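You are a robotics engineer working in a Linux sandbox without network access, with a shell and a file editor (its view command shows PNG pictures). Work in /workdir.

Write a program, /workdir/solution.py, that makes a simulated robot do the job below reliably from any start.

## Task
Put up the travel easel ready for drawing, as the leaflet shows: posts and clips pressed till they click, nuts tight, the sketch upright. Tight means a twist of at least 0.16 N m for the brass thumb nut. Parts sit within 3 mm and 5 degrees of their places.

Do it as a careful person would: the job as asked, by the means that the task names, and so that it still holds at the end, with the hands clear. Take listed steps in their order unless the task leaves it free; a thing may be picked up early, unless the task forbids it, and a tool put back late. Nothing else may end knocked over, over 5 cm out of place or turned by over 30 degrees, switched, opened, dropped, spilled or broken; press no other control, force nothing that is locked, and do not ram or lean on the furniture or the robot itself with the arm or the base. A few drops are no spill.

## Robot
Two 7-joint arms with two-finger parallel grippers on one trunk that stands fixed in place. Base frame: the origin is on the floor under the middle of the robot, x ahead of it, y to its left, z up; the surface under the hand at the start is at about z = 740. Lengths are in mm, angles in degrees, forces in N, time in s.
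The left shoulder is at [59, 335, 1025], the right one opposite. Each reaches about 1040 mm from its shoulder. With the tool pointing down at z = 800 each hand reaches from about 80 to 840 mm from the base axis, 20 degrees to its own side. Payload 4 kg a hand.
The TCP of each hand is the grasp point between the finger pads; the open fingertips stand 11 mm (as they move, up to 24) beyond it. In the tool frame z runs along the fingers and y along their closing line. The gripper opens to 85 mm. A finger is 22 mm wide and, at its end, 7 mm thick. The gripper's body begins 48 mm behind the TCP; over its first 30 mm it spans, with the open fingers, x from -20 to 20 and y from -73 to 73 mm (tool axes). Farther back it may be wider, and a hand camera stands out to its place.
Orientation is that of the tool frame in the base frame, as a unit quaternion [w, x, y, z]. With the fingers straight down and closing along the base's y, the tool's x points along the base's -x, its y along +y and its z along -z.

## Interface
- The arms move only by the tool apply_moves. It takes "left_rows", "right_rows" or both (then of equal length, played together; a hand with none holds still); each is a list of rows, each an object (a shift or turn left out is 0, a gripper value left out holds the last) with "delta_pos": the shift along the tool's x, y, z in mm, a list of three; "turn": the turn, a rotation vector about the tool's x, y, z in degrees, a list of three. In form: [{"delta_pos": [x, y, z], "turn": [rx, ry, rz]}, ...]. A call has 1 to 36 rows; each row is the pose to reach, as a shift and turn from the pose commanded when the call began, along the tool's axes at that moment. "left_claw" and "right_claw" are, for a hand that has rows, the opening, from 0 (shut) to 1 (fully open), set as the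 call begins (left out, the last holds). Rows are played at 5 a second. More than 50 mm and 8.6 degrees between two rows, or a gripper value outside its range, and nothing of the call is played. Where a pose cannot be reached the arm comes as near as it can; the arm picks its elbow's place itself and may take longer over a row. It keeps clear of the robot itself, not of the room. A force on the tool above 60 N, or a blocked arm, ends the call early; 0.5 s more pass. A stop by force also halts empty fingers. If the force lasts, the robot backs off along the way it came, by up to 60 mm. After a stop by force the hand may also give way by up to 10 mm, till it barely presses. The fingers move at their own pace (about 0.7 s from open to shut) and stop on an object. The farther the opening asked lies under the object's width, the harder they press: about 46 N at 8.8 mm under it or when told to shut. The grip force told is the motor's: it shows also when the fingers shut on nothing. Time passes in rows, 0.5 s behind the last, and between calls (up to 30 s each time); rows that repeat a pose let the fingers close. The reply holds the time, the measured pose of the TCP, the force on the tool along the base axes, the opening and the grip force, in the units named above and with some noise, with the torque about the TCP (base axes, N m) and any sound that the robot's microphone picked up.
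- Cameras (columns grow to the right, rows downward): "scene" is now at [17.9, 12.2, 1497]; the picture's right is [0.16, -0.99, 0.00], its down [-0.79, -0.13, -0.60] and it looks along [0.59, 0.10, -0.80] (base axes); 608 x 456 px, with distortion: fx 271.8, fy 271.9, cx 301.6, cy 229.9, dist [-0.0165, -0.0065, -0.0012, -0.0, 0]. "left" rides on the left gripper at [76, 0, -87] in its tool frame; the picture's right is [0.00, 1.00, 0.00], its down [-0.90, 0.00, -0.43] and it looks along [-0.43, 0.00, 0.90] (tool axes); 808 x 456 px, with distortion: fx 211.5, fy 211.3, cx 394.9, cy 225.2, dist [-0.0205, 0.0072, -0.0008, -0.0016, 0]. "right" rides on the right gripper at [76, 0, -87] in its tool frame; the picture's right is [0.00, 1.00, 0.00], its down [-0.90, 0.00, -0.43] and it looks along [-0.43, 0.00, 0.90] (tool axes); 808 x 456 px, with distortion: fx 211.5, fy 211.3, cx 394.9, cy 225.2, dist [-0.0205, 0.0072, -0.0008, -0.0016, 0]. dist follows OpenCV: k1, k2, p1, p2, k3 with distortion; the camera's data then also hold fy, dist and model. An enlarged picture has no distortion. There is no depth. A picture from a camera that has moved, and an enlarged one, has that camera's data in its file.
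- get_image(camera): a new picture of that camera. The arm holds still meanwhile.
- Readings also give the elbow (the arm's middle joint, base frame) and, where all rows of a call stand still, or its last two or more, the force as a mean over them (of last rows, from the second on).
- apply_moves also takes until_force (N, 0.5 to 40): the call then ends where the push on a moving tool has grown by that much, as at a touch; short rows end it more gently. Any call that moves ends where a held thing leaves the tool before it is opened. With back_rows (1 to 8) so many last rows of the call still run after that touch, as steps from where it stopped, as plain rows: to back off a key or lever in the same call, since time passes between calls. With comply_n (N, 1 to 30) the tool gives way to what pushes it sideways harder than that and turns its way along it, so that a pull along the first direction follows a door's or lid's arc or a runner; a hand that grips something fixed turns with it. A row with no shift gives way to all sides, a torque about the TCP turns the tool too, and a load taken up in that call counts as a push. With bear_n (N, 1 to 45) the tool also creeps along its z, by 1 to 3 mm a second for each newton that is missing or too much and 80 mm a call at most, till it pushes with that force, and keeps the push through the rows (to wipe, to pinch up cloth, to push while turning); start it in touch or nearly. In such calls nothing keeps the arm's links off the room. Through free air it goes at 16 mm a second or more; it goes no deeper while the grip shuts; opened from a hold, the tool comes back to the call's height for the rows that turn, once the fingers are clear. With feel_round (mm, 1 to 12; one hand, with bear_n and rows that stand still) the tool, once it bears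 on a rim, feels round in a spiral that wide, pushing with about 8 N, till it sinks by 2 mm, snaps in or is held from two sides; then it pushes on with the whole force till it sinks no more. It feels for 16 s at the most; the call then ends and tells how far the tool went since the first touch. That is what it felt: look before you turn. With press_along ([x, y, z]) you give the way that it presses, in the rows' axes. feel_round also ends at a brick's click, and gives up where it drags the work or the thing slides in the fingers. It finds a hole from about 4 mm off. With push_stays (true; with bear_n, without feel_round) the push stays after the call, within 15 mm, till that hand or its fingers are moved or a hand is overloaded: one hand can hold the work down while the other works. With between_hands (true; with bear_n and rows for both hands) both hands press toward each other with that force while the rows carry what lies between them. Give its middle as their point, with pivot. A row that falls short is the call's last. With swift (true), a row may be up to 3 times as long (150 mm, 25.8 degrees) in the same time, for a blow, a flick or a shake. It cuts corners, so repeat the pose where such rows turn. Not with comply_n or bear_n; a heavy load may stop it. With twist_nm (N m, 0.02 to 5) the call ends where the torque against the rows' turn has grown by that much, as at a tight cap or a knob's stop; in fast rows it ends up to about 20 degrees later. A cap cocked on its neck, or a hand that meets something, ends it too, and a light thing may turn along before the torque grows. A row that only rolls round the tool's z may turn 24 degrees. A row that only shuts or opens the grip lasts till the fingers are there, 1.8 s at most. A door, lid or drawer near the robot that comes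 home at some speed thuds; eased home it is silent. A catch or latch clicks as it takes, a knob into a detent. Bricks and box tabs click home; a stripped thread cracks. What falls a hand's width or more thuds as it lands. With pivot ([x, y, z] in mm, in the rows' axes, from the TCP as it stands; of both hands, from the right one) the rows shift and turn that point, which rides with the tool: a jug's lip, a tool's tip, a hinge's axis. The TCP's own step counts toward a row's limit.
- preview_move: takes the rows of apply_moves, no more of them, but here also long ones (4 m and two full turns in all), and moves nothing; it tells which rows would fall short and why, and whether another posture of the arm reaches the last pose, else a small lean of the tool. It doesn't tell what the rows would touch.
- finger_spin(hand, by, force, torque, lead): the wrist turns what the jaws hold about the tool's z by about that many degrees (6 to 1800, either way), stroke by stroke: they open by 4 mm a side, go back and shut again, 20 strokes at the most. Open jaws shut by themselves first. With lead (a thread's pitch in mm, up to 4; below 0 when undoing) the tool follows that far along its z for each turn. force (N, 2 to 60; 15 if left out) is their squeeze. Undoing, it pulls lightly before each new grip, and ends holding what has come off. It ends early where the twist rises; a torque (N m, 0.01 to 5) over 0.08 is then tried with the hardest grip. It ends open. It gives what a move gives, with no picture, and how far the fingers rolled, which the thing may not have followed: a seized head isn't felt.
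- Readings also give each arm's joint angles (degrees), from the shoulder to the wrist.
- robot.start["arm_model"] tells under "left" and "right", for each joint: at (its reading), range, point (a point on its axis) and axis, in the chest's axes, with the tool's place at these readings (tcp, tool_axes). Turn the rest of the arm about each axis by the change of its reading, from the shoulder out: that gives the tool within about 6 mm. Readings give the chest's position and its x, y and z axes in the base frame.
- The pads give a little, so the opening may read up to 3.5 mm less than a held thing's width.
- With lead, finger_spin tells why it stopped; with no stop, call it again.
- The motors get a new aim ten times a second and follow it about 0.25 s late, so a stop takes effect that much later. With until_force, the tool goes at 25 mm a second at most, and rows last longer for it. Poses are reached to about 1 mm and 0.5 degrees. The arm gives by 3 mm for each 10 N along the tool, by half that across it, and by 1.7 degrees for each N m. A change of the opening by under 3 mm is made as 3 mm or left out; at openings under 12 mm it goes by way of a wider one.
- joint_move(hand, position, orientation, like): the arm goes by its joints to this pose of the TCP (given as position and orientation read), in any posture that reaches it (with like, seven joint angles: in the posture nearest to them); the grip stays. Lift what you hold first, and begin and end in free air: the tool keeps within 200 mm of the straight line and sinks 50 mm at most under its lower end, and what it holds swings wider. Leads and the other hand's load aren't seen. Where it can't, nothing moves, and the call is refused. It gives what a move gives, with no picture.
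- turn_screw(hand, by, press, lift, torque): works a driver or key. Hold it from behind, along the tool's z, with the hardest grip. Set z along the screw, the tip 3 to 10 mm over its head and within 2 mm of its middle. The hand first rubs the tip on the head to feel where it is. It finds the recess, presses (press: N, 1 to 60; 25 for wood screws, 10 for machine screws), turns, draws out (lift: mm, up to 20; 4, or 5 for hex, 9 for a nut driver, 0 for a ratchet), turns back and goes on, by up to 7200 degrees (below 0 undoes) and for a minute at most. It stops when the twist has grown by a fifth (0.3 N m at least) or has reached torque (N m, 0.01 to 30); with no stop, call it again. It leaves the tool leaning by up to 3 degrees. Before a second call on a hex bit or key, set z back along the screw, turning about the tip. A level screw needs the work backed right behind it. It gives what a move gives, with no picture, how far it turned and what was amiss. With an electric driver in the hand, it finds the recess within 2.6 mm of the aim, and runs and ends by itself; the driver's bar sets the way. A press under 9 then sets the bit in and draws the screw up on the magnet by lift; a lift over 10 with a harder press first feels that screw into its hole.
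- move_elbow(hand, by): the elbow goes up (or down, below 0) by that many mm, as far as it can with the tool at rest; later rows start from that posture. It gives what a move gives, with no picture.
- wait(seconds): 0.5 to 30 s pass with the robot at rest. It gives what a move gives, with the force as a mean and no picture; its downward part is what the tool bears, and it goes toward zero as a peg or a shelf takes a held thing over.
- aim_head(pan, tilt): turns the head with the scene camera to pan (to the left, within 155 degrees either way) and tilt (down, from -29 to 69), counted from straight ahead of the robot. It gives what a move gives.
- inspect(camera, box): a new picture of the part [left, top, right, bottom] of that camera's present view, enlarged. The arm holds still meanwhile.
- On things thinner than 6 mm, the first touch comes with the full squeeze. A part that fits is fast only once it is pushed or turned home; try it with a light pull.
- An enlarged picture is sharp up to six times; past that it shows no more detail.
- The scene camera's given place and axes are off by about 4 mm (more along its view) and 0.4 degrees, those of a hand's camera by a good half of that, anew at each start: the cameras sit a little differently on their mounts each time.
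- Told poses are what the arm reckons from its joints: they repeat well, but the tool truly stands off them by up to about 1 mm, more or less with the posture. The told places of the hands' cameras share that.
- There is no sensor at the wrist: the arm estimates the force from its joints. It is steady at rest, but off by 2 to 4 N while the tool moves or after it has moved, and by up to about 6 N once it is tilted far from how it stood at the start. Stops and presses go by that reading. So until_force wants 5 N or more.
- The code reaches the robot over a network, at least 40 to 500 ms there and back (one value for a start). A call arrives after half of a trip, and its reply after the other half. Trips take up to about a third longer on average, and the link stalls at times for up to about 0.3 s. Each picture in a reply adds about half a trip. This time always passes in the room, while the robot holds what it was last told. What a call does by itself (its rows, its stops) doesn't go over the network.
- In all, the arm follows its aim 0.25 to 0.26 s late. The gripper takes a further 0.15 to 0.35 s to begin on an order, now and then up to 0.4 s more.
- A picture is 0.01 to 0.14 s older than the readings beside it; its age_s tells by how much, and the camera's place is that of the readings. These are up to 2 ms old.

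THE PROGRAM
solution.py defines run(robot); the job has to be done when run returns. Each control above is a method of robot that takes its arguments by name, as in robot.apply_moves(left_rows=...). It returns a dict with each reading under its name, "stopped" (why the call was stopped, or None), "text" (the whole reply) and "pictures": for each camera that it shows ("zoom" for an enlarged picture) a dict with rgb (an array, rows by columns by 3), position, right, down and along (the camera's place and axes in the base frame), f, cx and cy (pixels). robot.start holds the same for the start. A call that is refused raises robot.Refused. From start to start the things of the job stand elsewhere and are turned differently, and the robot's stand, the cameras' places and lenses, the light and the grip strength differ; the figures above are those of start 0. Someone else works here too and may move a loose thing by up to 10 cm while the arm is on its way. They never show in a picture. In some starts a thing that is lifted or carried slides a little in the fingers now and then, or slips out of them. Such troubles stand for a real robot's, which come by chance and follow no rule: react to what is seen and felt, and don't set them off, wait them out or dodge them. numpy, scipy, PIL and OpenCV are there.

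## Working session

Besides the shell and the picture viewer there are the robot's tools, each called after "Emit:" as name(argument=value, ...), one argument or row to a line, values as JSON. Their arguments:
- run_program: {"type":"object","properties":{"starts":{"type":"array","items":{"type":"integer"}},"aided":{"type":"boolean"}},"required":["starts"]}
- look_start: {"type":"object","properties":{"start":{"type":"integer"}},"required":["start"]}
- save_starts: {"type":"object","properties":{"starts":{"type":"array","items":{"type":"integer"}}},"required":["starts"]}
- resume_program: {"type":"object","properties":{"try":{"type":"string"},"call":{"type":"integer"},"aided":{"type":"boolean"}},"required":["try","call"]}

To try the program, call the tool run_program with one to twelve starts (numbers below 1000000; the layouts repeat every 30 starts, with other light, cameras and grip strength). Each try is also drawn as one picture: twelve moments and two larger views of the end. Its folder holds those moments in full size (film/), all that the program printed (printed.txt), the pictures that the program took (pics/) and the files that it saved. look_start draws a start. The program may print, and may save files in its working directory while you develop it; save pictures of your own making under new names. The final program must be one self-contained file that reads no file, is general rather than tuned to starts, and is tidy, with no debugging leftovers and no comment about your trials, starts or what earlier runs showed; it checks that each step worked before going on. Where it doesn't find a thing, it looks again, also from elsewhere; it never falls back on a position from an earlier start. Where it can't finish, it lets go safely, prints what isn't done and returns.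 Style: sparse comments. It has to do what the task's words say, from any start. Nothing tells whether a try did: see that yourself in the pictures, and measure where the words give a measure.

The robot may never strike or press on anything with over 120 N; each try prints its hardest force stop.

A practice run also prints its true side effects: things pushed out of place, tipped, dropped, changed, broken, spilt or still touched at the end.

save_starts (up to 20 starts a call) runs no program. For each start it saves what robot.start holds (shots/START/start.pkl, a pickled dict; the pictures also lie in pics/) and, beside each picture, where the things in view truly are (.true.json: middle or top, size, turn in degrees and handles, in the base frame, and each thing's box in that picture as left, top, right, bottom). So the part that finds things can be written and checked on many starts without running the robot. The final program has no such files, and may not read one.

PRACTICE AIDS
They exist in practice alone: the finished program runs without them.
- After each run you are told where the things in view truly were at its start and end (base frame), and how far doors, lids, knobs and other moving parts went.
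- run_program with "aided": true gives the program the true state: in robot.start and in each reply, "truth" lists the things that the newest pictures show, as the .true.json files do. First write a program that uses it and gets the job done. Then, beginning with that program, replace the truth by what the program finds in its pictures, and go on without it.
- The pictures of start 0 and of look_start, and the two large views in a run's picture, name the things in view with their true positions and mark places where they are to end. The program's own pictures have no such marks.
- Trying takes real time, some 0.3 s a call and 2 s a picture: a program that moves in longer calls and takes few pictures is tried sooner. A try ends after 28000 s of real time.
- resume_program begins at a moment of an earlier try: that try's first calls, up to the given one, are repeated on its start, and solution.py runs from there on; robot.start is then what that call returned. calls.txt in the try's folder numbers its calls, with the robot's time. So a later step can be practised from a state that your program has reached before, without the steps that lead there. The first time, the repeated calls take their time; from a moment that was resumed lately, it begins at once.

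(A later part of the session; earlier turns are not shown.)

```bash
cd /workdir/dev; cat f_table.py; cat b_models.py
```

```text
# ---------------------------------------------------------------- what is on the table

KIT = ('base', 'leaflet', 'rack', 'holder', 'cradle', 'ledge', 'rail', 'arm', 'arm', 'bottle', 'eraser',
       'nut', 'nut', 'short post', 'short post', 'clip', 'clip')
FITTINGS = ('leaflet', 'rack', 'holder', 'cradle')
GENTLE, ROUND, SHEETS = ('eraser', 'bottle'), ('nut', 'bottle'), ('board', 'pad')
PLAIN = {'clip': 0.8, 'arm': 0.75}
AREA = ((170, 900), (-660, 740))
LEVEL = (5, 5, 0.05, 0.05, 0.05, 5)
NEARLY_LEVEL = (5, 5, 0.6, 0.25, 0.25, 5)
ROUGH = (6, 6, 4, 0.5, 0.5, 6)
STOWED = (5, 5, 0.5, 1.5, 1.5, 5)
LOOSE = (5, 5, 5, 6, 6, 6)
ODDS = {NEARLY_LEVEL: 1.0, STOWED: 0.9, LOOSE: 0.8}


class Thing:
    """A thing is upset if it may lie any way up: after a fall, or once it was not where it had been."""

    def __init__(self, kind, carrier=None, slot=None):
        self.kind, self.shape = kind, SHAPES[kind]
        self.carrier, self.slot = carrier, slot
        self.pose = self.last = None
        self.upset = False

    @property
    def middle(self):
        return carry(self.pose, self.shape.middle)

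    def corners(self, margin=0):
        return carry(self.pose, self.shape.corners + margin * unit(self.shape.corners - self.shape.middle))

    def cloud(self):
        return carry(self.pose, self.shape.skin(int(np.clip(self.shape.radius / 30, 3, 8)))[:, :3])


def laid(shape, T):
    """The pose nearest to T in which the shape rests on the table."""
    rest = max(shape.rests, key=lambda rest: rest[2, :3] @ T[2, :3])
    middle = shift(*carry(T, shape.middle))
    T = middle @ pose(rotvec=swing(T[:3, :3] @ rest[2, :3], Z)) @ inv(middle) @ T
    return moved(T, -Z * headroom(shape, T))


def lies(shape, T):
    return max(apart(laid(shape, T), T)) < 1.5


def usual_rest(kind):
    """How a thing of this kind is laid out."""
    T = {'short post': turn(Y, 90), 'clip': UPRIGHT}.get(kind)
    return np.eye(4) if T is None else moved(T, -Z * carry(T, SHAPES[kind].corners)[:, 2].min())


@functools.cache
def distinct_rests(kind):
    """The ways in which a part can lie, with only one of those that look the same."""
    rests, twins = [], TWINS.get(kind, [np.eye(4)])
    for T in sorted(SHAPES[kind].rests, key=lambda T: -T[2, 2].round(1) - 0.01 * T[2, 0]):
        low = carry(T, SHAPES[kind].corners)[:, 2].max() < 130
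        if low and all(angle(T[2, :3], (rest @ twin)[2, :3]) > 20 for rest in rests for twin in twins):
            rests.append(T)
    return rests


def likest(kind, T, wanted):
    """Of the poses in which a part looks as it does at T, the nearest to a wanted one."""
    if kind in ROUND:
        return frame(T[:3, 3], wanted[:3, 1], T[:3, 2])
    return min((T @ twin for twin in TWINS.get(kind, [np.eye(4)])), key=lambda T: apart(T, wanted)[1])


def propped(shape, T, eye, cloud):
    """The pose in which a shape that is seen at T comes to rest on the table and on a cloud of points."""
    relief = np.full((512, 512), TABLE)
    np.maximum.at(relief, tuple((cloud[:, :2] // 4).astype(int).T), cloud[:, 2])
    relief = cv2.morphologyEx(relief, cv2.MORPH_CLOSE, np.ones((3, 3)))
    middle, skin = carry(T, shape.middle), shape.skin(4)[:, :3] - shape.middle
    tilts = Rotation.from_rotvec(box(range(-12, 13, 2), range(-12, 13, 2), (0,)), degrees=True)
    T = T.copy()
    for _ in range(4):
        options = tilts.as_matrix() @ T[:3, :3]
        points = skin[::len(skin) // 1500 + 1] @ options.transpose(0, 2, 1)
        under = relief[tuple(np.moveaxis((points[..., :2] + middle[:2]) // 4, 2, 0).astype(int))]
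        heights = (under - points[..., 2]).max(1)
        best = np.argmin(heights + tilts.magnitude())
        middle = eye + (middle - eye) * (heights[best] - eye[2]) / (middle[2] - eye[2])
        T[:3, :3], T[:3, 3] = options[best], middle - options[best] @ shape.middle
    return T


def wide_fit(shape, T, view, others, give, spans=None, axes=None, reach=3.0):
    """The fit from T, or a clearly better one from farther round it."""
    if axes is None:
        axes = frame(carry(T, shape.middle), T[:3, np.abs(T[2, :3]).argmin()], Z)
    best, around = Fit(shape, T, view, others, give, axes, reach), T
    for turning in (1, 0) if spans else ():
        if best.support < 0.9:
            for start in sweep(view, shape, around, [(s, at, 0.6) for s, at in others],
                               np.multiply(spans, np.repeat([1, turning], 3)), around @ inv(T) @ axes, 2 + turning):
                fit = Fit(shape, start, view, others, give, start @ inv(T) @ axes, 2)
                best = fit if fit.score > best.score + 0.03 else best
        around = best.pose
    return best


def best_fit(kind, shape, T, view, others, give=LEVEL, spans=None, reach=3.0):
    """The best of the fits from T and from the poses that look much like it."""
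    middle, lying = shift(*shape.middle), kind in GRIPS and lies(shape, T)
    starts = [T @ middle @ alike @ inv(middle) for alike in ALIKE.get(kind, [np.eye(4)])]
    fits = [wide_fit(shape, laid(shape, T) if lying else T, view, others, give, spans, reach=reach) for T in starts]
    return max(fits, key=lambda fit: fit.merit * (1 + 0.02 * (fit is fits[0])))


class Table:
    """The easel, the parts that are still loose and the things that they stand in."""

    def __init__(self):
        self.things = []
        for kind in KIT:
            thing = Thing(kind)
            self.things += [thing] + [Thing(rider, thing, slot) for rider, slot in RIDERS.get(kind, ())]
        self.easel = self.things[0]
        self.members = [(self.easel.shape, np.eye(4))]
        self.seen_spots, self.blanks = [], []

    def known(self, *but):
        return [thing for thing in self.things if thing.pose is not None and thing not in but]

    def others(self, *but):
        return [(thing.shape, thing.pose) for thing in self.known(*but)]

    def cloud(self, *but):
        return np.vstack([thing.cloud() for thing in self.known(*but)])

    def attach(self, thing, place):
        self.things.remove(thing)
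        self.members.append((thing.shape, place))
        self.easel.shape = Shape.union(self.members)

    def riders(self, thing):
        return [rider for rider in self.things if rider.carrier is thing]

    def forget(self, thing):
        thing = thing.carrier or thing
        thing.upset = thing.kind in GRIPS
        for member in [thing] + self.riders(thing):
            if member.pose is not None:
                member.last, member.pose = member.pose, None

    def clear(self, thing, T):
        """Whether a thing at T would be outside of all the others."""
        return all(gap(thing.shape, T, other.cloud()) > -min(3, thing.shape.size.min() / 4)
                   and gap(other.shape, other.pose, carry(T, [thing.shape.middle])) > 0 for other in self.known(thing))

    def blank(self, thing, T):
        """Whether the head was wrong before about such a thing at T."""
        return any(kind == thing.kind and np.linalg.norm(spot - carry(T, thing.shape.middle)) < 20
                   for kind, spot in self.blanks)

    def search(self, thing, shape, view, area, rests, piled=False):
        """Fits of a thing's shape among what the others leave unexplained, the likeliest last."""
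        others, part = self.others(thing), thing.kind in GRIPS
        least = 0.4 if area is AREA else 0.7
        tints = unexplained(view, others, piled, {*shape.tints, 'clutter'} - {None})
        headings = (-130, -50) if thing.kind == 'leaflet' else (0, 360)
        found = sorted((item for rest in rests for item in Search(view, tints, shape, rest).best(area, headings)
                        if item[0] > 0.3), key=lambda item: -item[0])
        if piled:
            cloud = self.cloud(thing)
            found = [(score, propped(shape, T, view.place[:3, 3], cloud)) for score, T in found[:14]]
        found = [(score, T) for score, T in found if not (area is AREA and self.blank(thing, T))
                 and (not lies(shape, T) if piled else not part or self.clear(thing, T))]
        fits, give = [], LOOSE if piled else LEVEL if part else ROUGH
        for score, T in found[:10]:
            if area is not AREA or not fits or score > fits[-1][0] - 0.75:
                spans = (8, 8, 0, 0, 0, 12) if thing.upset else (21, 21, 0, 0, 0, 8) if not part else None
                spans = spans if score > found[0][0] - 0.1 else None
                fit = best_fit(thing.kind, shape, T, view, others, give, spans, 3 + shape.radius / 40)
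                if fit.support > least and fit.score > 0.28 and (score + fit.score > 0.88 or fit.support > 0.75):
                    fits = sorted(fits + [(score + fit.score, fit)], key=lambda item: item[0])
        return [fit for _, fit in fits]

    def find(self, thing, view, area=AREA, any_way=False):
        """Looks for a thing, with what rides in it, where it last was and then all over the area."""
        riders, shape, part, fits = self.riders(thing), thing.shape, thing.kind in GRIPS, []
        if riders:
            shape = Shape.union([(shape, np.eye(4))] + [(rider.shape, rider.slot) for rider in riders])
        if thing.last is not None and not any_way and not (area is AREA and self.blank(thing, thing.last)):
            fit = wide_fit(shape, thing.last, view, self.others(), LEVEL if part else ROUGH, (8, 8, 0, 0, 0, 5))
            if fit.good and fit.score > 0.28 and (area is AREA or fit.support > 0.7):
                fits = [fit]
        for piled in (False, True)[:1 + any_way]:
            rests = distinct_rests(thing.kind) if any_way else [usual_rest(thing.kind)]
            fits = fits or self.search(thing, shape, view, area, rests, piled)
        if fits:
            T = fits[-1].pose
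            thing.pose = T if part else frame(np.r_[T[:2, 3], TABLE], np.cross(Z, T[:3, 0]), Z)
            thing.upset |= any_way
            self.seen_spots += [] if thing.upset else [thing.middle[:2]]
            for rider in riders:
                rider.pose = thing.pose @ rider.slot
            for rider in riders:
                rider.pose = best_fit(rider.kind, rider.shape, rider.pose, view, self.others(rider), reach=2).pose

    def shows(self, view, thing):
        points = carry(thing.pose, thing.shape.edges[::10, :3])
        return view.seen(points, [(shape, T, 1) for shape, T in self.others(thing)]).mean() > 0.6

    def measure(self, thing, view):
        """Fits a thing in a close view; forgets it and gives false if it is not there."""
        shape, others = thing.shape, self.others(thing, thing.carrier)
        starts = [(thing.pose, NEARLY_LEVEL if thing is self.easel or lies(shape, thing.pose) else STOWED)]
        if thing.upset and not lies(shape, thing.pose):
            T = propped(shape, thing.pose, view.place[:3, 3], self.cloud(thing))
            starts += [(thing.pose, LOOSE), (T, NEARLY_LEVEL if lies(shape, T) else STOWED)]
        spans = (21, 21, 0, 0, 0, 2 if thing is self.easel else 10)
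        fits = [(best_fit(thing.kind, shape, T, view, others, give, spans), give) for T, give in starts]
        if thing.upset:
            area, rests = np.add.outer(thing.middle[:2], (-50, 50)), distinct_rests(thing.kind)
            fits += [(rival, NEARLY_LEVEL) for rival in self.search(thing, shape, view, area, rests)]
            rests = [moved(rest, Z * headroom(shape, thing.pose)) for rest in rests]
            fits += [(rival, LOOSE) for rival in self.search(thing, shape, view, area, rests, True)]

        def odds(fit, give):
            astray = np.linalg.norm(carry(fit.pose, shape.middle) - thing.middle) / shape.radius
            return fit.good * fit.evidence * fit.tint ** 0.5 * ODDS[give] / (1 + 0.2 * astray ** 2)

        fit, give = max(fits, key=lambda item: odds(*item))
        if fit.good:
            thing.pose = laid(shape, fit.pose) if give is NEARLY_LEVEL else fit.pose
        else:
            self.blanks.append((thing.kind, thing.middle))
            self.forget(thing)
        return fit.good

    def review(self, view):
        """Forgets the things that the view shows to be gone."""
        for thing in self.known():
            if thing.pose is not None and thing.kind not in FITTINGS and self.shows(view, thing):
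                fit = Fit(thing.shape, thing.pose, view, self.others(thing), LEVEL, reach=3)
                if fit.score < 0.28 or fit.support < 0.4:
                    self.forget(thing)

    def find_lost(self, view, area=AREA):
        for any_way in (False, True):
            for thing in self.things:
                if thing.pose is None and thing.carrier is None and (thing.kind in GRIPS or not any_way):
                    self.find(thing, view, area, any_way)

    def lacks(self, kind=None):
        """The things that have not been found: all of them, or those needed to fit a part of this kind."""
        lost = [thing for thing in self.things if thing.pose is None]
        at_hand = any(thing.kind == kind for thing in self.known())
        return [thing for thing in lost if kind is None or thing is self.easel or thing.kind == kind and not at_hand]

    def free_spots(self, radius, spacing, count):
        """Spots with room round them between the things, spread over the table's middle."""
        cloud = cKDTree(self.cloud()[::5, :2])
        hull = ConvexHull(self.seen_spots).equations
        spots = box(range(260, 720, 15), range(-380, 400, 15), (TABLE,))
        spots = spots[(spots[:, :2] @ hull[:, :2].T + hull[:, 2]).max(1) < 0]
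        room = cloud.query(spots[:, :2])[0]
        merit = np.minimum(room, radius + 50) - 0.1 * np.hypot(spots[:, 0] - 450, spots[:, 1])
        chosen = []
        for k in np.argsort(-merit):
            if room[k] > 25 and len(chosen) < count and all(np.linalg.norm(spots[k] - spot) > spacing for spot in chosen):
                chosen.append(spots[k])
        return chosen


# ---------------------------------------------------------------- the parts
# The easel's frame lies on the table between the four sockets: x to the right, y to the back.

SLOPE = 25.0
DECK = 22.0
POST_X, POST_Y = 115.0, 68.0
SHORT_RISE = 30.0
TALL_RISE = SHORT_RISE + 2 * POST_Y * np.tan(np.radians(SLOPE))
COLLAR = 30.0
RAMP = shift(z=DECK + (SHORT_RISE + TALL_RISE) / 2) @ turn(X, SLOPE)
STUD_Y, ARM_THICK, LEDGE_THICK = -67.3, 15.6, 18.0
STUDS = RAMP @ shift(0, STUD_Y, ARM_THICK)
LEDGE = STUDS @ shift(y=-1)  # it slides down the slope by the play of its holes
FACE = LEDGE @ shift(y=20)
NOTCH_X, NOTCH_Y = 65.0, 150.0


def post_shape(rise, collar):
    top = shift(z=rise) @ turn(X, SLOPE)
    lean = np.tan(np.radians(SLOPE))
    neck = [(x, y, rise + y * lean - 2.4) for x in (-10, 10) for y in (-10, 10)]
    crown = carry(top, box((-8.5, 8.5), (-9.5, 9.5), (0,)))
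    solids = [(np.vstack([square(10, 0), neck, crown]), 'wood'),
              (np.vstack([square(7, 0), square(7, -13.4), square(5, -16.1)]), 'wood'),
              (carry(top, lathe((4.04, 0), (4.04, 8.5), (2.3, 10.2), n=16)), 'pale')]
    if collar:
        solids.append((box((-13, 13), (-10, 10), (0, COLLAR)), 'wood'))
    return Shape(solids, step=0.8)


def base_shape():
    solids = [(box((x - 13, x + 13), (-90, 90), (3, DECK)), 'wood') for x in (-POST_X, POST_X)]
    solids += [(box((-102, 102), (y - 8.8, y + 8.8), (7, 17)), 'wood') for y in (-72, 72)]
    solids += [(box((x - 1, x + 1), (-70, 70), (0, 3)), None) for x in (-POST_X, POST_X)]
    solids.append((box((128, 200), (-90, 16), (3, DECK)), 'wood'))
    rims = [oblong((x - 7.3, x + 7.3), (y - 7.3, y + 7.3), DECK)
            for x in (-POST_X, POST_X) for y in (-POST_Y, POST_Y)]
    rims += [oblong((169.4, 184.6), (-35.6, 5.6), DECK), circle(15.3, DECK, (177, -66))]
    return Shape(solids, [(rim, Z) for rim in rims], step=1.5)


def rail_shape():
    rims = [(oblong((x - 10.7, x + 10.7), (-10.7, 10.7), z), side * Z)
            for x in (-POST_X, POST_X) for z, side in ((0, -1), (12, 1))]
    return Shape([(box((-133, 133), (-17, 17), (0, 12)), 'wood')], rims)


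def arm_shape():
    solids = [(box((-10, 10), (-91, 97), (0, ARM_THICK)), 'wood'),
              (lathe((3, ARM_THICK), (3, 43.2), (2.3, 44), at=(0, STUD_Y), n=12), 'brass')]
    return Shape(solids, [(circle(4.6, 0, (0, y)), -Z) for y in (-75, 75)])


def ledge_shape():
    solids = [(box((-140, 140), (-22, 20), (0, LEDGE_THICK)), 'wood'),
              (box((-98, 98), (-22, -17), (LEDGE_THICK, 25)), 'wood')]
    return Shape(solids, [(circle(3.8, z, (x, 0)), side * Z)
                          for x in (-POST_X, POST_X) for z, side in ((0, -1), (LEDGE_THICK, 1))])


def board_shape():
    solids = [(box((-140, 140), (0, NOTCH_Y), (0, 6)), 'pale')]
    for low, high in (((-140, -85.5), (-140, -89)), ((-44.5, 44.5), (-41, 41)), ((85.5, 140), (89, 140))):
        solids.append((np.vstack([box(low, (NOTCH_Y,), (0, 6)), box(high, (157,), (0, 6))]), 'pale'))
    solids += [(box((x - 5, x + 5), (27, 116), (-8, 0)), 'wood') for x in (-98.5, 98.5)]
    return Shape(solids, step=2.0)


def clip_shape():
    solids = [(box((-20, 20), (0, 1.6), (-9.5, 9.5)), 'black')]
    for side in (-1, 1):
        wall = [(0, 7.9), (0, 9.5), (-19.2, 7.9), (-19.2, 9.5)]
        flare = [(-19.2, 7.9), (-19.2, 9.5), (-24.8, 10.5), (-24.8, 12.1)]
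        solids += [(prism(np.multiply(part, (1, side)), (-20, 20)), 'black') for part in (wall, flare)]
    return Shape(solids, step=0.8)


def pencil_shape():
    along = turn(Y, 90)
    barrel = carry(along, lathe((4, -86), (4, 65), n=6))
    ends = [np.array([a, b]) for ring in barrel.reshape(2, 6, 3) for a, b in zip(ring, np.roll(ring, 1, 0))]
    return Shape([(barrel, 'green'), (carry(along, lathe((3.6, 65), (1.1, 81.3), n=12)), 'pale'),
                  (carry(along, lathe((1.1, 81.3), (0.3, 85.8), n=6)), None)],
                 [(end, unit(end.mean(0) * (0, 1, 1))) for end in ends])


def holder_shape():
    rims = [(oblong((x - 7.6, x + 7.6), (-7.6, 7.6), 20), Z) for x in (-72, -24, 24, 72)]
    return Shape([(box((-96, 96), (-22, 22), (0, 20)), 'pale')], rims, step=1.5)


def leaflet_shape():
    page = shift(z=4.4) @ turn(X, 60)
    solids = [(carry(page, box((-210, 210), (0, 300), (0, 3))), 'white'), (box((-209, 209), (4, 180), (0, 3)), None),
              (prism([(8, 3), (172, 3), (140, 235)], (-128, 128)), None)]
    return Shape(solids, [(carry(page, oblong((-201, 201), (6.7, 269), 3)), page[:3, 2])], step=4)


SHAPES = {
    'base': base_shape(),
    'tall post': post_shape(TALL_RISE, True),
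    'short post': post_shape(SHORT_RISE, False),
    'rail': rail_shape(),
    'arm': arm_shape(),
    'ledge': ledge_shape(),
    'nut': Shape([(lathe((11.2, 3), (11.8, 3.6), (11.8, 12.4), (11.2, 13)), 'brass'),
                  (lathe((7.4, 0), (7.4, 3)), 'brass')],
                 [(circle(3.3, 0), -Z), (circle(3.3, 13), Z)], step=0.8),
    'board': board_shape(),
    'pad': Shape([(box((-103, 105), (0, 148), (0, 9)), 'white'), (box((-105, -103), (142, 148), (0, 9)), None)], step=2.0),
    'clip': clip_shape(),
    'bottle': Shape([(lathe((13, 0), (14.5, 2), (14.5, 7)), 'black'), (lathe((14.5, 7), (14.5, 31)), None),
                     (lathe((14.5, 31), (14.5, 38), (12, 43), (8, 45.7)), 'sepia'),
                     (lathe((10.1, 45.7), (10.1, 58), (5, 60)), 'white'),
                     (lathe((5, 60), (3, 72), n=12), 'white')], step=1.0),
    'eraser': Shape([(np.vstack([box((-7, 7), (-19, 19), (1, 25)), box((-6, 6), (-20, 20), (1, 25)),
                                box((-6, 6), (-19, 19), (0, 26))]), 'blue')], step=0.8),
    'pencil': pencil_shape(),
    'holder': holder_shape(),
    'cradle': Shape([(box((x - 5, x + 5), y, z), 'pale') for x in (-45, 45)
                     for y, z in (((-15, 15), (0, 12)), ((-8, -5), (12, 19)), ((5, 8), (12, 19)))]
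                    + [(box((-40, 40), (-10, 10), (0, 3)), 'pale')]),
    'rack': Shape([(box((-75, 75), (-76, 16), (0, 6)), None)]
                  + [(box((-75, 75), (y - 3, y + 3), (6, 28)), 'pale') for y in (-65, -46, -11, 5)], step=3),
    'leaflet': leaflet_shape(),
}
UPRIGHT = turn(X, 90)
RIDERS = {
    'rack': [('board', shift(z=6) @ UPRIGHT), ('pad', shift(0, -51, 6) @ UPRIGHT)],
    'holder': [('tall post', shift(x, 0, 20)) for x in (-24, 24)],
    'cradle': [('pencil', shift(4, 0, 15.7))],
}


MOUNT = frame((75.6, 0, -86), (-0.9027, 0, -0.4303), (-0.4303, 0, 0.9027))


def fingertip(width):
    """How far the fingertips stand beyond the TCP at this opening."""
    return np.sqrt(57.13 ** 2 - (min(width, 85) / 2 - 4.93) ** 2) - 32.4


def open_pads():
    """The edges of the open finger pads that the hand's camera sees free of the linkage."""
    tip = fingertip(85)
    arc = [(6 + 5 * np.cos(a), tip - 5 + 5 * np.sin(a)) for a in np.radians([0, 22.5, 45, 67.5, 90])]
    outline = [(x * side, z) for x, z in [(11, tip - 30), *arc] for side in (-1, 1)]
    pads = Shape([([(x, side * y, z) for x, z in outline for y in (42.7, 49.3)], 'black')
                  for side in (-1, 1)], step=0.5)
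    x, _, z = pads.edges[:, :3].T
    pads.edges = pads.edges[(z > tip - 9) | (x < -10.9) & (z > tip - 29)]
    return pads


@functools.cache
def gripper(width, cameras=True):
    """The gripper at an opening, with the wrist and what stands out from it, in the tool's frame."""
    tip, gap = fingertip(width), width / 2
    arc = [(6 + 5 * np.cos(a), tip - 5 + 5 * np.sin(a)) for a in np.radians([0, 45, 90])]
    pad = [(x * side, y, z) for x, z in [(11, tip - 38), *arc] for side in (-1, 1) for y in (gap, gap + 6.6)]
    finger = prism([(gap + 6, tip - 5), (gap + 10, tip - 10), (gap + 15, tip - 32), (gap + 6, tip - 38)], (-8, 8))
    knuckle = prism([(gap + 6, tip - 38), (gap + 15, tip - 30), (gap + 30, tip - 47), (gap + 31, tip - 55),
                     (62 + width / 14, -66 - width / 4), (30, -95)], (-14, 14))
    link = prism([(gap + 3, tip - 42), (gap + 13, tip - 42), (20, -80), (6, -72)], (-20, 20))
    solids = [np.multiply(part, (1, side, 1)) for part in (pad, finger, knuckle, link) for side in (-1, 1)]
    solids.append(np.vstack([box((-22, 22), (-38, 38), (-56,)), lathe((45, -100), (47, -360), n=8)]))
    if cameras:
        solids += [box((-60, -30), (-22, 22), (-128, -82)), box((40, 95), (-17, 17), (-118, -80)),
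                   box((0, 84), (-47, 47), (-165, -130))]
    return Shape([(solid, 'black') for solid in solids])


# ---------------------------------------------------------------- how the parts are held

SPARE = 10.0


def yaws(count):
    return [turn(Z, 360 * k / count) for k in range(count)]


def grips(points, spans, bites, leans=60, toward=-Z, rolls=(np.eye(4),), skews=(), makeshift=False):
    """Rows for Grips. spans: closing line and width; bites: how far the fingertips go past the point."""
    rows = []
    for point, (line, width), lean, bite, side, roll, skew in itertools.product(
            points, spans, range(-leans, leans + 1, 15), bites, (1, -1), rolls, (0, *skews)):
        T = roll @ frame(point, side * line, carry(turn(line, lean), toward)) @ turn(X, skew)
        cost = 0.15 * (bites[0] - bite) + 0.02 * np.linalg.norm(np.subtract(point, points[0])) + 0.25 * abs(skew)
        rows.append((T @ shift(z=bite - fingertip(width)), width, abs(lean), makeshift or skew != 0, cost + 2 * makeshift))
    return rows


class Grips:
    """Tool poses in a part's frame, each with the width between the pads and a cost.

    A makeshift grip only serves to fetch a part that lies awkwardly and to set it down elsewhere.
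    """

    def __init__(self, shape, groups):
        rows = [(T, width, *rest) for T, width, *rest in itertools.chain(*groups)
                if gap(gripper(round(width + SPARE)), T, shape.skin(4)[:, :3]) > 2.5]
        self.poses, self.widths, self.leans, self.makeshift, self.costs = map(np.array, zip(*rows))


def flips(kind):
    middle = shift(*SHAPES[kind].middle)
    return [np.eye(4)] + [middle @ turn(axis, 180) @ inv(middle) for axis in (X, Y, Z)]


def round_spans(width):
    return [(T[:3, 0], width) for T in yaws(12)[:6]]


PENCIL_ROLLS = [turn(X, roll) for roll in (0, -30, 30, -60, 60, -15, 15)]
GRIPS = {kind: Grips(SHAPES[kind], groups) for kind, *groups in [
    ('tall post', grips([(0, 0, 64)], [(X, 20), (Y, 20)], (11, 6, 3), 135, skews=(-15, 15)),
     grips([(0, 0, 45), (0, 0, 82)], [(X, 20), (Y, 20)], (3,), 135, makeshift=True),
     grips([(0, 0, 12)], [(X, 26), (Y, 20)], (3,), 135, makeshift=True)),
    ('short post', grips([(0, 0, 15)], [(X, 20), (Y, 20)], (9, 6, 3), 135, skews=(-15, 15))),
    ('rail', grips([(x, 0, 6) for x in (0, -28, 28, -56, 56, -84, 84)], [(Y, 34)], (4.3, 2.6, 0.5), 45)),
    ('arm', grips([(0, y, 7.5) for y in (0, -25, 25, 50)], [(X, 20)], (5.5, 4, 2, 0), 45, skews=(-12, 12)),
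     grips([(0, STUD_Y, 33)], [(Y, 6)], (3.5,), 90, makeshift=True),
     *(grips([(0, y, 7.8) for y in (0, -35, 45)], [(Z, ARM_THICK)], (2,), 30, way, makeshift=True) for way in (X, -X))),
    ('ledge', grips([(x, -1, 9) for x in (0, -36, 36, -72, 72)], [(Y, 42)], (7, 5, 3), 45)),
    ('nut', grips([(0, 0, 8)], round_spans(23.6), (5.5, 2.5, 0.5), 45),
     grips([(0, 0, 5), (0, 0, 8)], [(Y, 23.6)], (3, 0.5), 120, Z, makeshift=True)),
    ('board', grips([(0, 135, 3)], [(Z, 6)], (4,), 45, -Y)),
    ('pad', grips([(0, 126, 4.5)], [(Z, 9)], (4,), 45, -Y)),
    ('clip', grips([(0, 2.5, z) for z in (-8, 8)], [(X, 40)], (7.5,), 90, -Y, skews=(-12, 12)),
     grips([(0, -14, z) for z in (-4, 4)], [(X, 40)], (7.5, 4), 90, Y, makeshift=True),
     grips([(x, -8, 0) for x in (-12, 12)], [(Z, 19)], (6, 2), 180, -Y, makeshift=True)),
    ('eraser', grips([(0, 0, 21)], [(X, 14), (Y, 40)], (5, 3, 0), 45),
     grips([(0, 0, 17)], [(X, 14), (Y, 40)], (3, 1), 135, makeshift=True),
     grips([(0, 0, 13)], [(Z, 26)], (3,), 135, X, makeshift=True)),
    ('bottle', grips([(0, 0, 32)], round_spans(29), (7, 3)),
     grips([(0, 0, 26)], [(Y, 29)], (7, 3), 120, Z, makeshift=True)),
    ('pencil', grips([(x, 0, 0) for x in (0, -20, 20, -42, 42, -64, 60)], [(Y, 7)], (4.5, 2.2), 30, rolls=PENCIL_ROLLS)),
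]}
# Turns that suit a part's seat as well, that leave its shape as it is, and that leave it much alike from afar.
SAME = {'rail': yaws(2), 'nut': yaws(12), 'bottle': yaws(12), 'eraser': yaws(2),
        'clip': [np.eye(4), turn(Y, 180)], 'pencil': PENCIL_ROLLS}
TWINS = dict(SAME, rail=flips('rail'), eraser=flips('eraser'), pencil=[turn(X, 60 * k) for k in range(6)])
ALIKE = {'tall post': yaws(4), 'short post': yaws(4) + [turn(X, 180) @ T for T in yaws(4)],
         'arm': yaws(2), 'ledge': yaws(2), 'pencil': yaws(2), 'cradle': yaws(2),
         'clip': [turn(X, 90 * k) for k in range(4)]}
```

```bash
cd /workdir/dev; cat lg.sh lg2.sh; ls ../runs | tail -12; grep -n -i "force\|spin" ../runs/033_start190/log.txt | grep -v "until_force" | cut -c1-260 | head -40
```

```text
#!/bin/bash
# lg.sh run [from-pattern] : compact log
cd /workdir/runs/$1; awk -v p="${2:-=== step}" 'index($0,p){f=1} f' log.txt | grep -v "^  File\|^    [a-z~_]\|preview_move {'[a-z_]*': [0-9]*}$" | sed "s/apply_moves //; s/'//g; s/left_rows: /L/; s/right_rows: /R/; s/left_claw/claw/; s/right_claw/claw/" | cut -c1-${3:-230}
#!/bin/bash
# lg2.sh run from to : terse log between call numbers
cd /workdir/runs/$1; awk -v a="$2" -v b="$3" '$1 ~ /^#/ && substr($1,2)+0 >= a {f=1} f{ if ($1 ~ /^#/ && substr($1,2)+0 > b) exit; print}' log.txt | grep -v "^  File\|^    [a-z~_]\|preview_move {'[a-z_]*': [0-9]*}$\|^> \(measure\|let_go\|put\|insert\|check\)" | sed "s/apply_moves //; s/'//g; s/left_rows: /L/; s/right_rows: /R/; s/left_claw/claw/; s/right_claw/claw/; s/ t[0-9]* p/ p/; s/the commanded pose is now the measured one//g; s/the force on the tool changed by as much as was asked/touch/g; s/| stopped in row.*touch;//; s/stopped in row//; s/^  *//" | if [ -z "$5" ]; then sed 's/ j\[[-0-9,]*\]//'; else cat; fi |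 cut -c1-${4:-200}
032_start185
032_start186
033_start187
033_start188
033_start189
033_start190
033_start191
033_start192
033_start193
033_start194
033_start195
033_start196
494:   #244 finger_spin {'hand': 'right', 'by': 1800, 'lead': 1, 'torque': 0.22} t503 p[510.5,222.3,850.6] F[-0.1,-0.4,0.4] w35.7 g0.0 j[75,62,39,53,-12,60,-161] | fingers rolled: 820.0 / strokes: 6
495:   #245 finger_spin {'hand': 'right', 'by': 1800, 'lead': 1, 'torque': 0.22} t536 p[507.4,225.0,850.8] F[0.6,0.8,1.2] w35.7 g0.0 j[72,61,30,53,-3,59,-123] STOP the force on the tool passed its limit at 60 N (the readings are from after the stop); the comma
529:   #263 finger_spin {'hand': 'right', 'by': 1800, 'lead': 1, 'torque': 0.22} t629 p[511.0,221.7,849.9] F[0.1,-0.9,1.0] w34.6 g0.0 j[74,62,38,52,-13,61,-171] | stops so far: 1, the hardest at 60 N / fingers rolled: 830.0 / strokes: 6
530:   #264 finger_spin {'hand': 'right', 'by': 1800, 'lead': 1, 'torque': 0.22} t656 p[511.6,220.0,849.4] F[0.2,0.3,1.0] w34.6 g0.1 j[69,60,25,52,1,60,-109] STOP the twist at the wrist rose to the torque asked for | stops so far: 1, the hardest at 60 N / fing
597:   #300 finger_spin {'hand': 'left', 'by': 1800, 'lead': 1, 'torque': 0.22} t782 p[477.5,-8.8,855.1] F[-0.9,-0.5,-1.6] w34.6 g0.0 j[21,41,-41,106,70,45,154] | stops so far: 1, the hardest at 60 N / fingers rolled: 970.0 / strokes: 6
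598:   #301 finger_spin {'hand': 'left', 'by': 1800, 'lead': 1, 'torque': 0.22} t853 p[478.2,-7.8,852.5] F[-0.7,0.0,-1.5] w34.6 g0.1 j[22,40,-40,106,71,44,153] | stops so far: 1, the hardest at 60 N / fingers rolled: 900.0 / strokes: 6
599:   #302 finger_spin {'hand': 'left', 'by': 1800, 'lead': 1, 'torque': 0.22} t892 p[477.2,-9.4,852.1] F[0.2,-0.5,-0.2] w34.6 g0.1 j[34,36,-21,106,59,35,54] STOP the twist at the wrist rose to the torque asked for | stops so far: 1, the hardest at 60 N / fin
```

```bash
cd /workdir/dev; cat z_trace.py tools.py; cat /tmp/pre.py; cat lab.py sabotage.py
```

```text
# ---------------------------------------------------------------- DEV TRACE (not in the final program)
import pickle, base64, time, traceback, os, sys, zlib
np.set_printoptions(precision=1, suppress=True, linewidth=200)
_L = dict(n=0, pic=0, f=None, views=[], fits=[], t0=time.time(), step='')
def log(*a):
    if _L['f'] is None: _L['f'] = open('log.txt', 'w')
    print(*a, file=_L['f'], flush=True)
def _p(T): return f"{np.round(T[:3,3],1)} r{np.round(rotvec(T),1)}"
_call = Rig.call
def _traced_call(self, method, **a):
    _L['n'] += 1
    try:
        r = _call(self, method, **a)
    except Trouble as e:
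        _L['n'] -= 1
        log('   refused', method, e); raise
    if method != 'inspect':
        opts = {k: (len(v) if 'rows' in k else np.round(v, 2).tolist() if not isinstance(v, str) else v) for k, v in a.items()}
        s = f"   #{_L['n']} {method} {opts}"
        side = a.get('hand') or ('left' if 'left_rows' in a else 'right' if 'right_rows' in a else None)
        if side and 'left_position' in r:
            s += f" t{r['time_s']:.0f} p{r[side+'_position']} F{r[side+'_wrist_force']} w{r[side+'_width']} g{r[side+'_gripper_force']} j{[round(x) for x in r[side+'_joint angles']]}".replace(', ', ',')
        if r.get('stopped'): s += f" STOP {r['stopped']}"
        extra = [l for l in r['text'].splitlines() if not l.startswith(('time_s', 'left_', 'right_', 'chest', 'head pan', 'left joints', 'right joints'))]
        if extra and not (method == 'preview_move' and 'short' not in r['text']): s += ' | ' + ' / '.join(extra)[:420]
        log(s)
    return r
Rig.call = _traced_call
def _overlay(view, items, name):
    im = np.clip(view.image * 140, 0, 255).astype('u1')[..., ::-1].copy()
    for k, (sh, T) in enumerate(items):
        rows, outl, *_ = visible_edges(view, sh, T, [(s, t, 0) for j, (s, t) in enumerate(items) if j != k])
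        for p, o in zip(view.project(carry(T, rows[:, :3]))[0], outl):
            cv2.circle(im, tuple((p * 16).astype(int)), 14, (0, 255, 0) if o else (255, 0, 255), -1, cv2.LINE_AA, 4)
    cv2.imwrite(f"v{_L['n']:04d}_{name.replace(' ', '_')}.jpg", im, [cv2.IMWRITE_JPEG_QUALITY, 88])
_look = Hand.look
def _traced_look(self, *a, **k):
    v = _look(self, *a, **k); _L['views'].append((v, _L['n']))
    if hasattr(_L['w'], 'table'): pickle.dump(dict(_state(_L['w']), hand=self.name, place=v.place), open(f"look{_L['n']}.pkl", 'wb'))
    return v
Hand.look = _traced_look
_fit = Fit.__init__
def _traced_fit(self, shape, *a, **k):
    _fit(self, shape, *a, **k); self.shape = shape; _L['fits'].append(self)
Fit.__init__ = _traced_fit
def _state(w):
    t = w.table
    kinds = {id(s): k for k, s in SHAPES.items()}
    return dict(v=1, things=[(x.kind, x.pose, x.upset, t.things.index(x.carrier) if x.carrier in t.things else None, x.slot) for x in t.things],
                members=[(kinds[id(s)], T) for s, T in t.members], spots=t.seen_spots, head=w.head_error, sightings=w.sightings, greys=w.rig.greys,
                lenses={n: dict(f=p['f'], cx=p['cx'], cy=p['cy'], shape=p['rgb'].shape) for n, p in w.rig.lenses.items()},
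                last={k: v for k, v in w.rig.last.items() if k not in ('pictures', 'text', 'truth')}, n=_L['n'],
                hands=[(h.mount, t.things.index(h.thing) if h.thing in t.things else None, h.held) for h in w.hands])
def _restore(w, s):
    t = w.table
    t.things = [Thing(k) for k, *_ in s['things']]
    for x, (k, T, lying, c, slot) in zip(t.things, s['things']):
        x.pose, x.upset, x.carrier, x.slot = T, lying and s.get("v", 0) > 0, None if c is None else t.things[c], slot
    t.easel = w.easel = t.things[0]
    t.members = [(SHAPES[k], T) for k, T in s['members']]
    if len(t.members) > 1: t.easel.shape = Shape.union(t.members)
    t.seen_spots, w.head_error, w.sightings = s['spots'], s['head'], s.get('sightings', [])
    for h, (m, k, held) in zip(w.hands, s['hands']):
        h.mount, h.thing, h.held = m, None if k is None else t.things[k], held
def _dump(w, name):
    items = w.table.others() + [(h.thing.shape, h.pose @ h.held) for h in w.hands if h.thing and h.held is not None]
    for v, n in _L['views']:
        keep, _L['n'] = _L['n'], n
        _overlay(v, items, name); _L['n'] = keep
    _L['views'] = []
def _wrap(cls, name, after=None):
    f = getattr(cls, name)
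    def g(self, *a, **k):
        what = ' '.join(str(getattr(x, 'name', None) or getattr(x, 'kind', '')) for x in a)
        log(f"> {name} {what}")
        if name != 'put': _L['fits'] = []
        try:
            r = f(self, *a, **k)
        except Trouble as e:
            log(f"! {name}: {e}"); _dump(self, 'fail_' + name); raise
        except Exception:
            if name in ('attempt', 'find_lost', 'send_home'): log('CRASH', traceback.format_exc()); print('CRASH', name)
            raise
        finally:
            if name in ('measure_load', 'measure_easel', 'check', 'locate', 'verify', 'take'):
                log('     fits', ' '.join(f'{x.support:.2f}/{x.tint:.2f}' for x in _L['fits'][:14]))
        if after: after(self, r, *a)
        return r
    setattr(cls, name, g)
_line = Hand.feel
def _traced_feel(self, *a, **k):
    if _L['views']: _dump(_L['w'], 'pre')
    r = _line(self, *a, **k); log(f'     feel left {r:.1f}'); return r
Hand.feel = _traced_feel
def _after_load(w, r, hand, *a): log('     held', _p(hand.held))
def _after_easel(w, r, *a): log('     easel', _p(w.easel.pose)); _dump(w, 'easel')
def _after_take(w, r, hand, *a): log('     took', r, _p(hand.held) if hand.thing else ''); _dump(w, 'take')
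def _after_check(w, r, *a):
    f = _L['fits'][-1]; log('     check', a[0].name, 'off', round(float(r), 1), np.round(f.change, 1), round(f.support, 2), round(f.tint, 2))
    _dump(w, 'check')
for _n, _a in dict(take=_after_take, measure_load=_after_load, measure_easel=_after_easel, insert=None, lay_down=None, let_go=None,
                   find_lost=None, check=_after_check, put=None, fasten_clip=None, fasten_nut=None, aim=None, fasten_post=None, fasten_pad=None, fasten_board=None, survey=None, send_home=None, drag=None, attempt=None).items():
    if hasattr(Builder, _n): _wrap(Builder, _n, _a)
_plan = Plan.__init__
def _traced_plan(self, *a, **k):
    t = time.time(); _plan(self, *a, **k)
    log(f"   plan {self.thing.kind} at {np.round(self.thing.middle)} up {(self.thing.pose[2,:3]*100).round().astype(int)} cost {self.cost:.1f} {time.time()-t:.1f}s", [(int(s), int(e), 'LR'[h], int(self.grips.leans[g]), round(float(self.costs[s, h, g]), 1), round(float(self.costs[e, h, g]), 1)) for s, e, h, g in self.legs])
Plan.__init__ = _traced_plan
_init, _stock, _put = Builder.__init__, Builder.take_stock, Builder.put
class _Done(BaseException): pass
def _traced_init(self, robot):
    _L['w'] = self
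    if not RESUME: return _init(self, robot)
    s = pickle.loads(zlib.decompress(base64.b64decode(RESUME)))
    def rig_init(rig, robot):
        rig.robot, rig.last, rig.greys, rig.catches = robot, s['last'], s['greys'], 0
        rig.lenses = {n: dict(p, rgb=np.zeros(p['shape'], 'u1')) for n, p in s['lenses'].items()}
    Rig.__init__ = rig_init
    _init(self, robot); _restore(self, s); _L['n'] = s['n']
def _traced_stock(self):
    if not RESUME:
        _stock(self); _dump(self, 'stock')
        log('missing', [x.kind for x in self.table.things if x.pose is None])
        for x in self.table.known(): log('  ', x.kind, np.round(carry(x.pose, x.shape.middle)), round(heading(x.pose[:3, 0])))
def _traced_put(self, seat, *a, **k):
    k0 = [s.name for s in STEPS].index(seat.name)
    if k0 < FIRST: return True
    if not os.path.exists(f'state{k0}.pkl'): pickle.dump(_state(self), open(f'state{k0}.pkl', 'wb'))
    if k0 >= UNTIL: raise _Done()
    log(f"=== step {k0} {seat.name} call {_L['n']} real {time.time()-_L['t0']:.0f}")
    return _put(self, seat, *a, **k)
Builder.__init__, Builder.take_stock, Builder.put = _traced_init, _traced_stock, _traced_put
_run = run
def run(robot):
    try:
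        _run(robot)
    except _Done:
        pass
    except Exception:
        print(traceback.format_exc()[-900:]); log(traceback.format_exc())
    w = _L['w']
    pickle.dump(_state(w), open('state_end.pkl', 'wb'))
    if not os.path.exists(f'state{len(w.table.members)-1}.pkl') and not any(h.thing for h in w.hands):
        pickle.dump(_state(w), open(f'state{len(w.table.members)-1}.pkl', 'wb'))
    print(f"on easel: {len(w.table.members)-1}, calls {_L['n']}, real {time.time()-_L['t0']:.0f} s")
import sys, os, json, pickle, glob
D=os.path.dirname(os.path.abspath(__file__))
for f in sorted(os.path.basename(x) for x in glob.glob(D+'/[a-j]_*.py')):
    exec(compile(open(os.path.join(D,f)).read(),f,'exec'))
np.set_printoptions(precision=2,suppress=True,linewidth=160)
def loadpic(f):
    c=json.load(open(f[:-4]+'.json')); c={k:(np.array(v) if isinstance(v,list) else v) for k,v in c.items()}
    c['rgb']=cv2.imread(f)[...,::-1].copy(); return c
def mkview(f,corr=np.eye(4),grey=(118,121,124)):
    c=loadpic(f); v=View(c,frame(c['position'],c['down'],c['along'])@corr,grey); v.rgb=c['rgb']; return v
def overlay(view,items,scale=1,crop=True,rot=False,gain=1.3,pad=25):
    im=np.clip(view.image*120*gain,0,255).astype('u1')[...,::-1].copy() if not hasattr(view,'rgb') else np.clip(view.rgb[...,::-1]*float(gain),0,255).astype('u1')
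    im=cv2.resize(im,None,fx=scale,fy=scale,interpolation=cv2.INTER_CUBIC); U=[]
    for k,(sh,T) in enumerate(items):
        rows,outl,*_=visible_edges(view,sh,T,[(s,t,0) for j,(s,t) in enumerate(items) if j!=k])
        uv=(view.project(carry(T,rows[:,:3]))[0]+0.5)*scale-0.5; U.append(uv)
        for p,o in zip(uv,outl): cv2.circle(im,tuple((p*16).astype(int)),12,(0,255,0) if o else (255,0,255),-1,cv2.LINE_AA,4)
    U=np.vstack(U) if U else []
    if crop and len(U):
        a=np.maximum(U.min(0)-pad,0).astype(int); b=(U.max(0)+pad).astype(int); im=im[a[1]:b[1],a[0]:b[0]]
    return np.ascontiguousarray(im[::-1,::-1]) if rot else im
def tile(ims,W=1600,out='/tmp/a.png'):
    rows=[[]]; w=0
    for i in ims:
        i=i[:,:W]
        if w+i.shape[1]>W: rows.append([]); w=0
        rows[-1].append(i); w+=i.shape[1]+3
    R=[]
    for r in rows:
        if not r: continue
        H=max(i.shape[0] for i in r); m=np.hstack([np.pad(i,((0,H-i.shape[0]+3),(0,3),(0,0))) for i in r])[:,:W]
        R.append(np.pad(m,((0,0),(0,W-m.shape[1]),(0,0))))
    cv2.imwrite(out,np.vstack(R))
def show(T): return f"{np.round(T[:3,3],2)} yaw {heading(T[:3,0]):.2f} tilt {angle(T[:3,2],Z):.2f}"
def survey(s,run='009'):
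    d=pickle.load(open(f'../runs/{run}_start{s}/survey.pkl','rb')); v=View(d['p'],camera_pose(d['p']),d['greys']['scene']); return v
COL=dict(wood=(0,110,255),pale=(160,255,255),brass=(0,255,0),blue=(255,0,0),green=(0,120,0),black=(255,0,255),white=(255,255,255),dark=(255,0,255))
def tintmap(v): return np.clip(sum(v.tints[k][...,None]*np.array(COL[k]) for k in v.tints if k in COL),0,255).astype('u1')
_tr=open(os.path.join(D,'z_trace.py')).read()
exec(_tr[_tr.index('def _restore'):_tr.index('def _dump')])
def worker(s):
    w=Builder.__new__(Builder); rig=w.rig=Rig.__new__(Rig); rig.last,rig.greys=s['last'],s['greys']
    w.hands=[Hand(rig,n) for n in ('left','right')]; w.table=Table(); w.failed=[]; _restore(w,s); return w
def at(run,n):
    s=pickle.load(open(f'{D}/../runs/{run}/look{n}.pkl','rb')); w=worker(s); hand=w.hands[s['hand']=='right']
    v=View(loadpic(picfile(run,n)),s['place'],s['greys'][s['hand']])
    v.blockers=[(gripper(round(hand.width),False),hand.pose,1.5)]
    return w,hand,v
def picfile(run,n):
    calls=[int(l.split()[0]) for l in open(f'{D}/../runs/{run}/calls.txt') if l.split()[-1]=='inspect']
    files=sorted(glob.glob(f'{D}/../runs/{run}/pics/*_zoom.png'),key=lambda f:int(os.path.basename(f).split('_')[0]))
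    return files[calls.index(n)-len(calls)]
def resid(view,shape,T,others=(),scale=2,reach=0.9,pad=20,gain=1.3):
    im=cv2.resize(np.clip(view.image*120*gain,0,255).astype('u1')[...,::-1],None,fx=scale,fy=scale,interpolation=cv2.INTER_CUBIC)
    pts,planes,weight,pixel,*_=find_edges(view,shape,T,[(s,a,0.6) for s,a in others],reach)
    P=carry(T,pts); miss=(P*planes[:,:3]).sum(1)+planes[:,3]; uv=(view.project(P)[0]+.5)*scale-.5
    for p,m,w,px in zip(uv,miss,weight,pixel):
        c=(255,0,0) if w==0 else (0,255,0) if abs(m)<np.hypot(.4,1.2*px) else (0,0,255)
        cv2.circle(im,tuple((p*16).astype(int)),20 if w!=0.35 else 12,c,-1,cv2.LINE_AA,4)
    a=np.maximum(uv.min(0)-pad,0).astype(int); b=(uv.max(0)+pad).astype(int); return im[a[1]:b[1],a[0]:b[0]]
def overviews(run):
    """call numbers of the first picture of each overview"""
    L=[l.split() for l in open(f'{D}/../runs/{run}/calls.txt')]
    return [int(l[0])+1 for l in L if l[-1]=='aim_head']
def overview(run,n,state=0):
    s=pickle.load(open(f'{D}/../runs/{run}/state{state}.pkl','rb'))
    p=stitch([loadpic(picfile(run,n+k)) for k in range(6)])
    return View(p,camera_pose(p)@s['head'],s['greys']['scene'])
exec(open('/workdir/dev/tools.py').read().replace("os.path.dirname(os.path.abspath(__file__))","'/workdir/dev'"))
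def looks(run): return sorted(int(f.split('look')[1][:-4]) for f in glob.glob(f'/workdir/runs/{run}/look*.pkl'))
def crop(v,mid,r=22,size=380,items=()):
    uv,d=v.project(mid); h=r*v.f/d; s=size/(2*h)
    M=np.array([[s,0,size/2-s*uv[0]],[0,s,size/2-s*uv[1]]])
    im=cv2.warpAffine(np.clip(v.image*150,0,255).astype('u1')[...,::-1],M,(size,size),flags=cv2.INTER_CUBIC)
    for sh,T in items:
        rows,outl,*_=visible_edges(v,sh,T,[])
        for p,o in zip(v.project(carry(T,rows[:,:3]))[0]@M[:,:2].T+M[:,2],outl): cv2.circle(im,tuple((p*16).astype(int)),14,(0,255,0) if o else (255,0,255),-1,cv2.LINE_AA,4)
    cv2.putText(im,f'{angle(v.place[:3,3]-mid,Z):.0f}deg {d:.0f}mm',(3,13),0,0.5,(0,255,255),1)
    return im

# ---- DEV: drop laboratory
import random
_T = {}
_call1 = Rig.call
def _truth_call(self, method, **a):
    r = _call1(self, method, **a)
    for t in r.get('truth') or []:
        _T.setdefault(t['name'], {})[_L['n']] = _T.get(t['name'], {}).get(_L['n'], []) + [np.round(t['centre']).tolist() + [t.get('yaw')]]
    return r
Rig.call = _truth_call
def _truth(kind):
    key = {'tall post': 'tall', 'short post': 'short', 'arm': 'easel arm'}.get(kind, kind)
    return [(n, v[n]) for name, v in _T.items() if key in name for n in sorted(v)[-1:]]
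def _drop(w, hand, rng, home):
    thing = hand.thing; at = carry(hand.pose @ hand.held, thing.shape.middle)
    height = rng.uniform(60, 200); side = (home - at)[:2] * 0.6 + [rng.gauss(0, 15), rng.gauss(0, 15)]
    if thing.kind in SHEETS: side = side * 0
    up = hand.within_reach(moved(hand.pose, Z * max(height - 35 - 25, 1)))
    hand.line(up, step=40); up = hand.within_reach(moved(up, np.r_[np.clip(side, -60, 60), 0])); hand.line(up, step=40)
    hand.thing = None
    hand.move([moved(up, Z * 8 * k) for k in (1, 2, 3, 4, 4)], hand.width + 6); hand.jaws(0)
    thing.upset = True
    thing.last = laid(thing.shape, hand.pose @ hand.held) if lies(thing.shape, thing.last) else thing.last
    log('DROP', thing.kind, carry(hand.pose @ hand.held, thing.shape.middle).round())
def _lab(w):
    rng = random.Random(int(w.easel.pose[0, 3] * 100)); order = list(LAB); rng.shuffle(order)
    for kind, count in order:
        seat = next(s for s in STEPS if s.kind == kind)
        things = [t for t in w.table.known() if t.kind == kind]
        if not things: continue
        thing = rng.choice(things); home = thing.middle
        for n in range(count + 1):
            log(f"=== lab {kind} {n} call {_L['n']} real {time.time()-_L['t0']:.0f}"); w.part, w.failed, w.table.blanks, notes, hand = None, [], [], [], None
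            c0 = _L['n']; first = None
            if time.time() - _L['t0'] > LAB_TIME: return
            for again in range(4):
                if notes.count(' is not to be seen') > 0: break
                w.tried = None
                try:
                    w.empty_hands()
                    if thing.pose is None or again or w.easel.pose is None: w.find_lost(kind)
                    if thing.pose is None: raise Trouble('unseen')
                    log('TRUTH', _truth(kind), 'est', thing.middle.round())
                    first = first or f"{thing.middle.round().astype(int)} up{(thing.pose[2, :3] * 10).round().astype(int)}"
                    hand, _ = w.bring(seat, thing)
                    if not w.measure_load(hand, hand.look(carry(hand.pose @ hand.held, thing.shape.corners * 1.6))): notes.append('load?')
                    _dump(w, 'load')
                    if n < count: _drop(w, hand, rng, home)
                    else: w.empty_hands()
                    break
                except Exception as e:
                    if not isinstance(e, Trouble): log(traceback.format_exc()); notes.append('CRASH')
                    notes.append(str(e).replace('the ', '').replace(kind, '')[:28]); hand = None; w.failed += [w.tried] if w.tried else []
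            line = f"{kind} #{c0} {first} {'ok' if hand else 'FAIL'} {notes or ''}"
            log('RESULT', n, line)
            if notes: print(line)
            if not hand:
                with contextlib.suppress(Trouble): w.empty_hands()
                if thing.pose is None: w.table.things.remove(thing)
                break
def _lab_put(self, seat):
    pickle.dump(_state(self), open('state0.pkl', 'wb')); _lab(self); raise _Done()
Builder.put = _lab_put

# ---- DEV: simulated slips
import random
_S = dict(rng=None, todo=False, on=False)
_follow0, _put0, _travel0 = Hand.follow, Builder.put, Worker.travel
def _sab_put(self, seat):
    k = [s.name for s in STEPS].index(seat.name)
    if _S['rng'] is None: _S['rng'] = random.Random(int(self.rig.last['time_s'] * 1000) + int(self.easel.pose[0, 3] * 100))
    _S['todo'] = k in SAB and _S['rng'].random() < SAB_P
    ok = _put0(self, seat)
    if not ok and k in (8, 9, 12, 13, 14, 15):
        print('FAILED', seat.name)
        for t in self.table.lacks(): self.table.things.remove(t)
        return True
    return ok
def _sab_travel(self, hand, *a, **k):
    _S['on'] = True
    try: return _travel0(self, hand, *a, **k)
    finally: _S['on'] = False
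def _sab_follow(self, poses, width=None):
    if _S['on'] and _S['todo'] and self.thing and len(poses) > 3:
        _S['todo'] = False
        k = _S['rng'].randrange(1, len(poses))
        _follow0(self, poses[:k], width)
        lost, self.thing = self.thing, None
        at = carry(self.pose @ self.held, lost.shape.middle)
        log('SABOTAGE', lost.kind, at.round(), k, len(poses)); print('dropped', lost.kind, at.round(), 'E', carry(inv(_L['w'].easel.pose), at).round())
        self.move(poses[k:k + 3] + poses[k:k + 3][-1:] * 2, self.width + 6)
        self.jaws(0)
        lost.upset = True
        lost.last = laid(lost.shape, self.pose @ self.held) if lies(lost.shape, lost.last) else lost.last
        raise Trouble(f'the {lost.kind} slipped out')
    return _follow0(self, poses, width)
Builder.put, Worker.travel, Hand.follow = _sab_put, _sab_travel, _sab_follow
```

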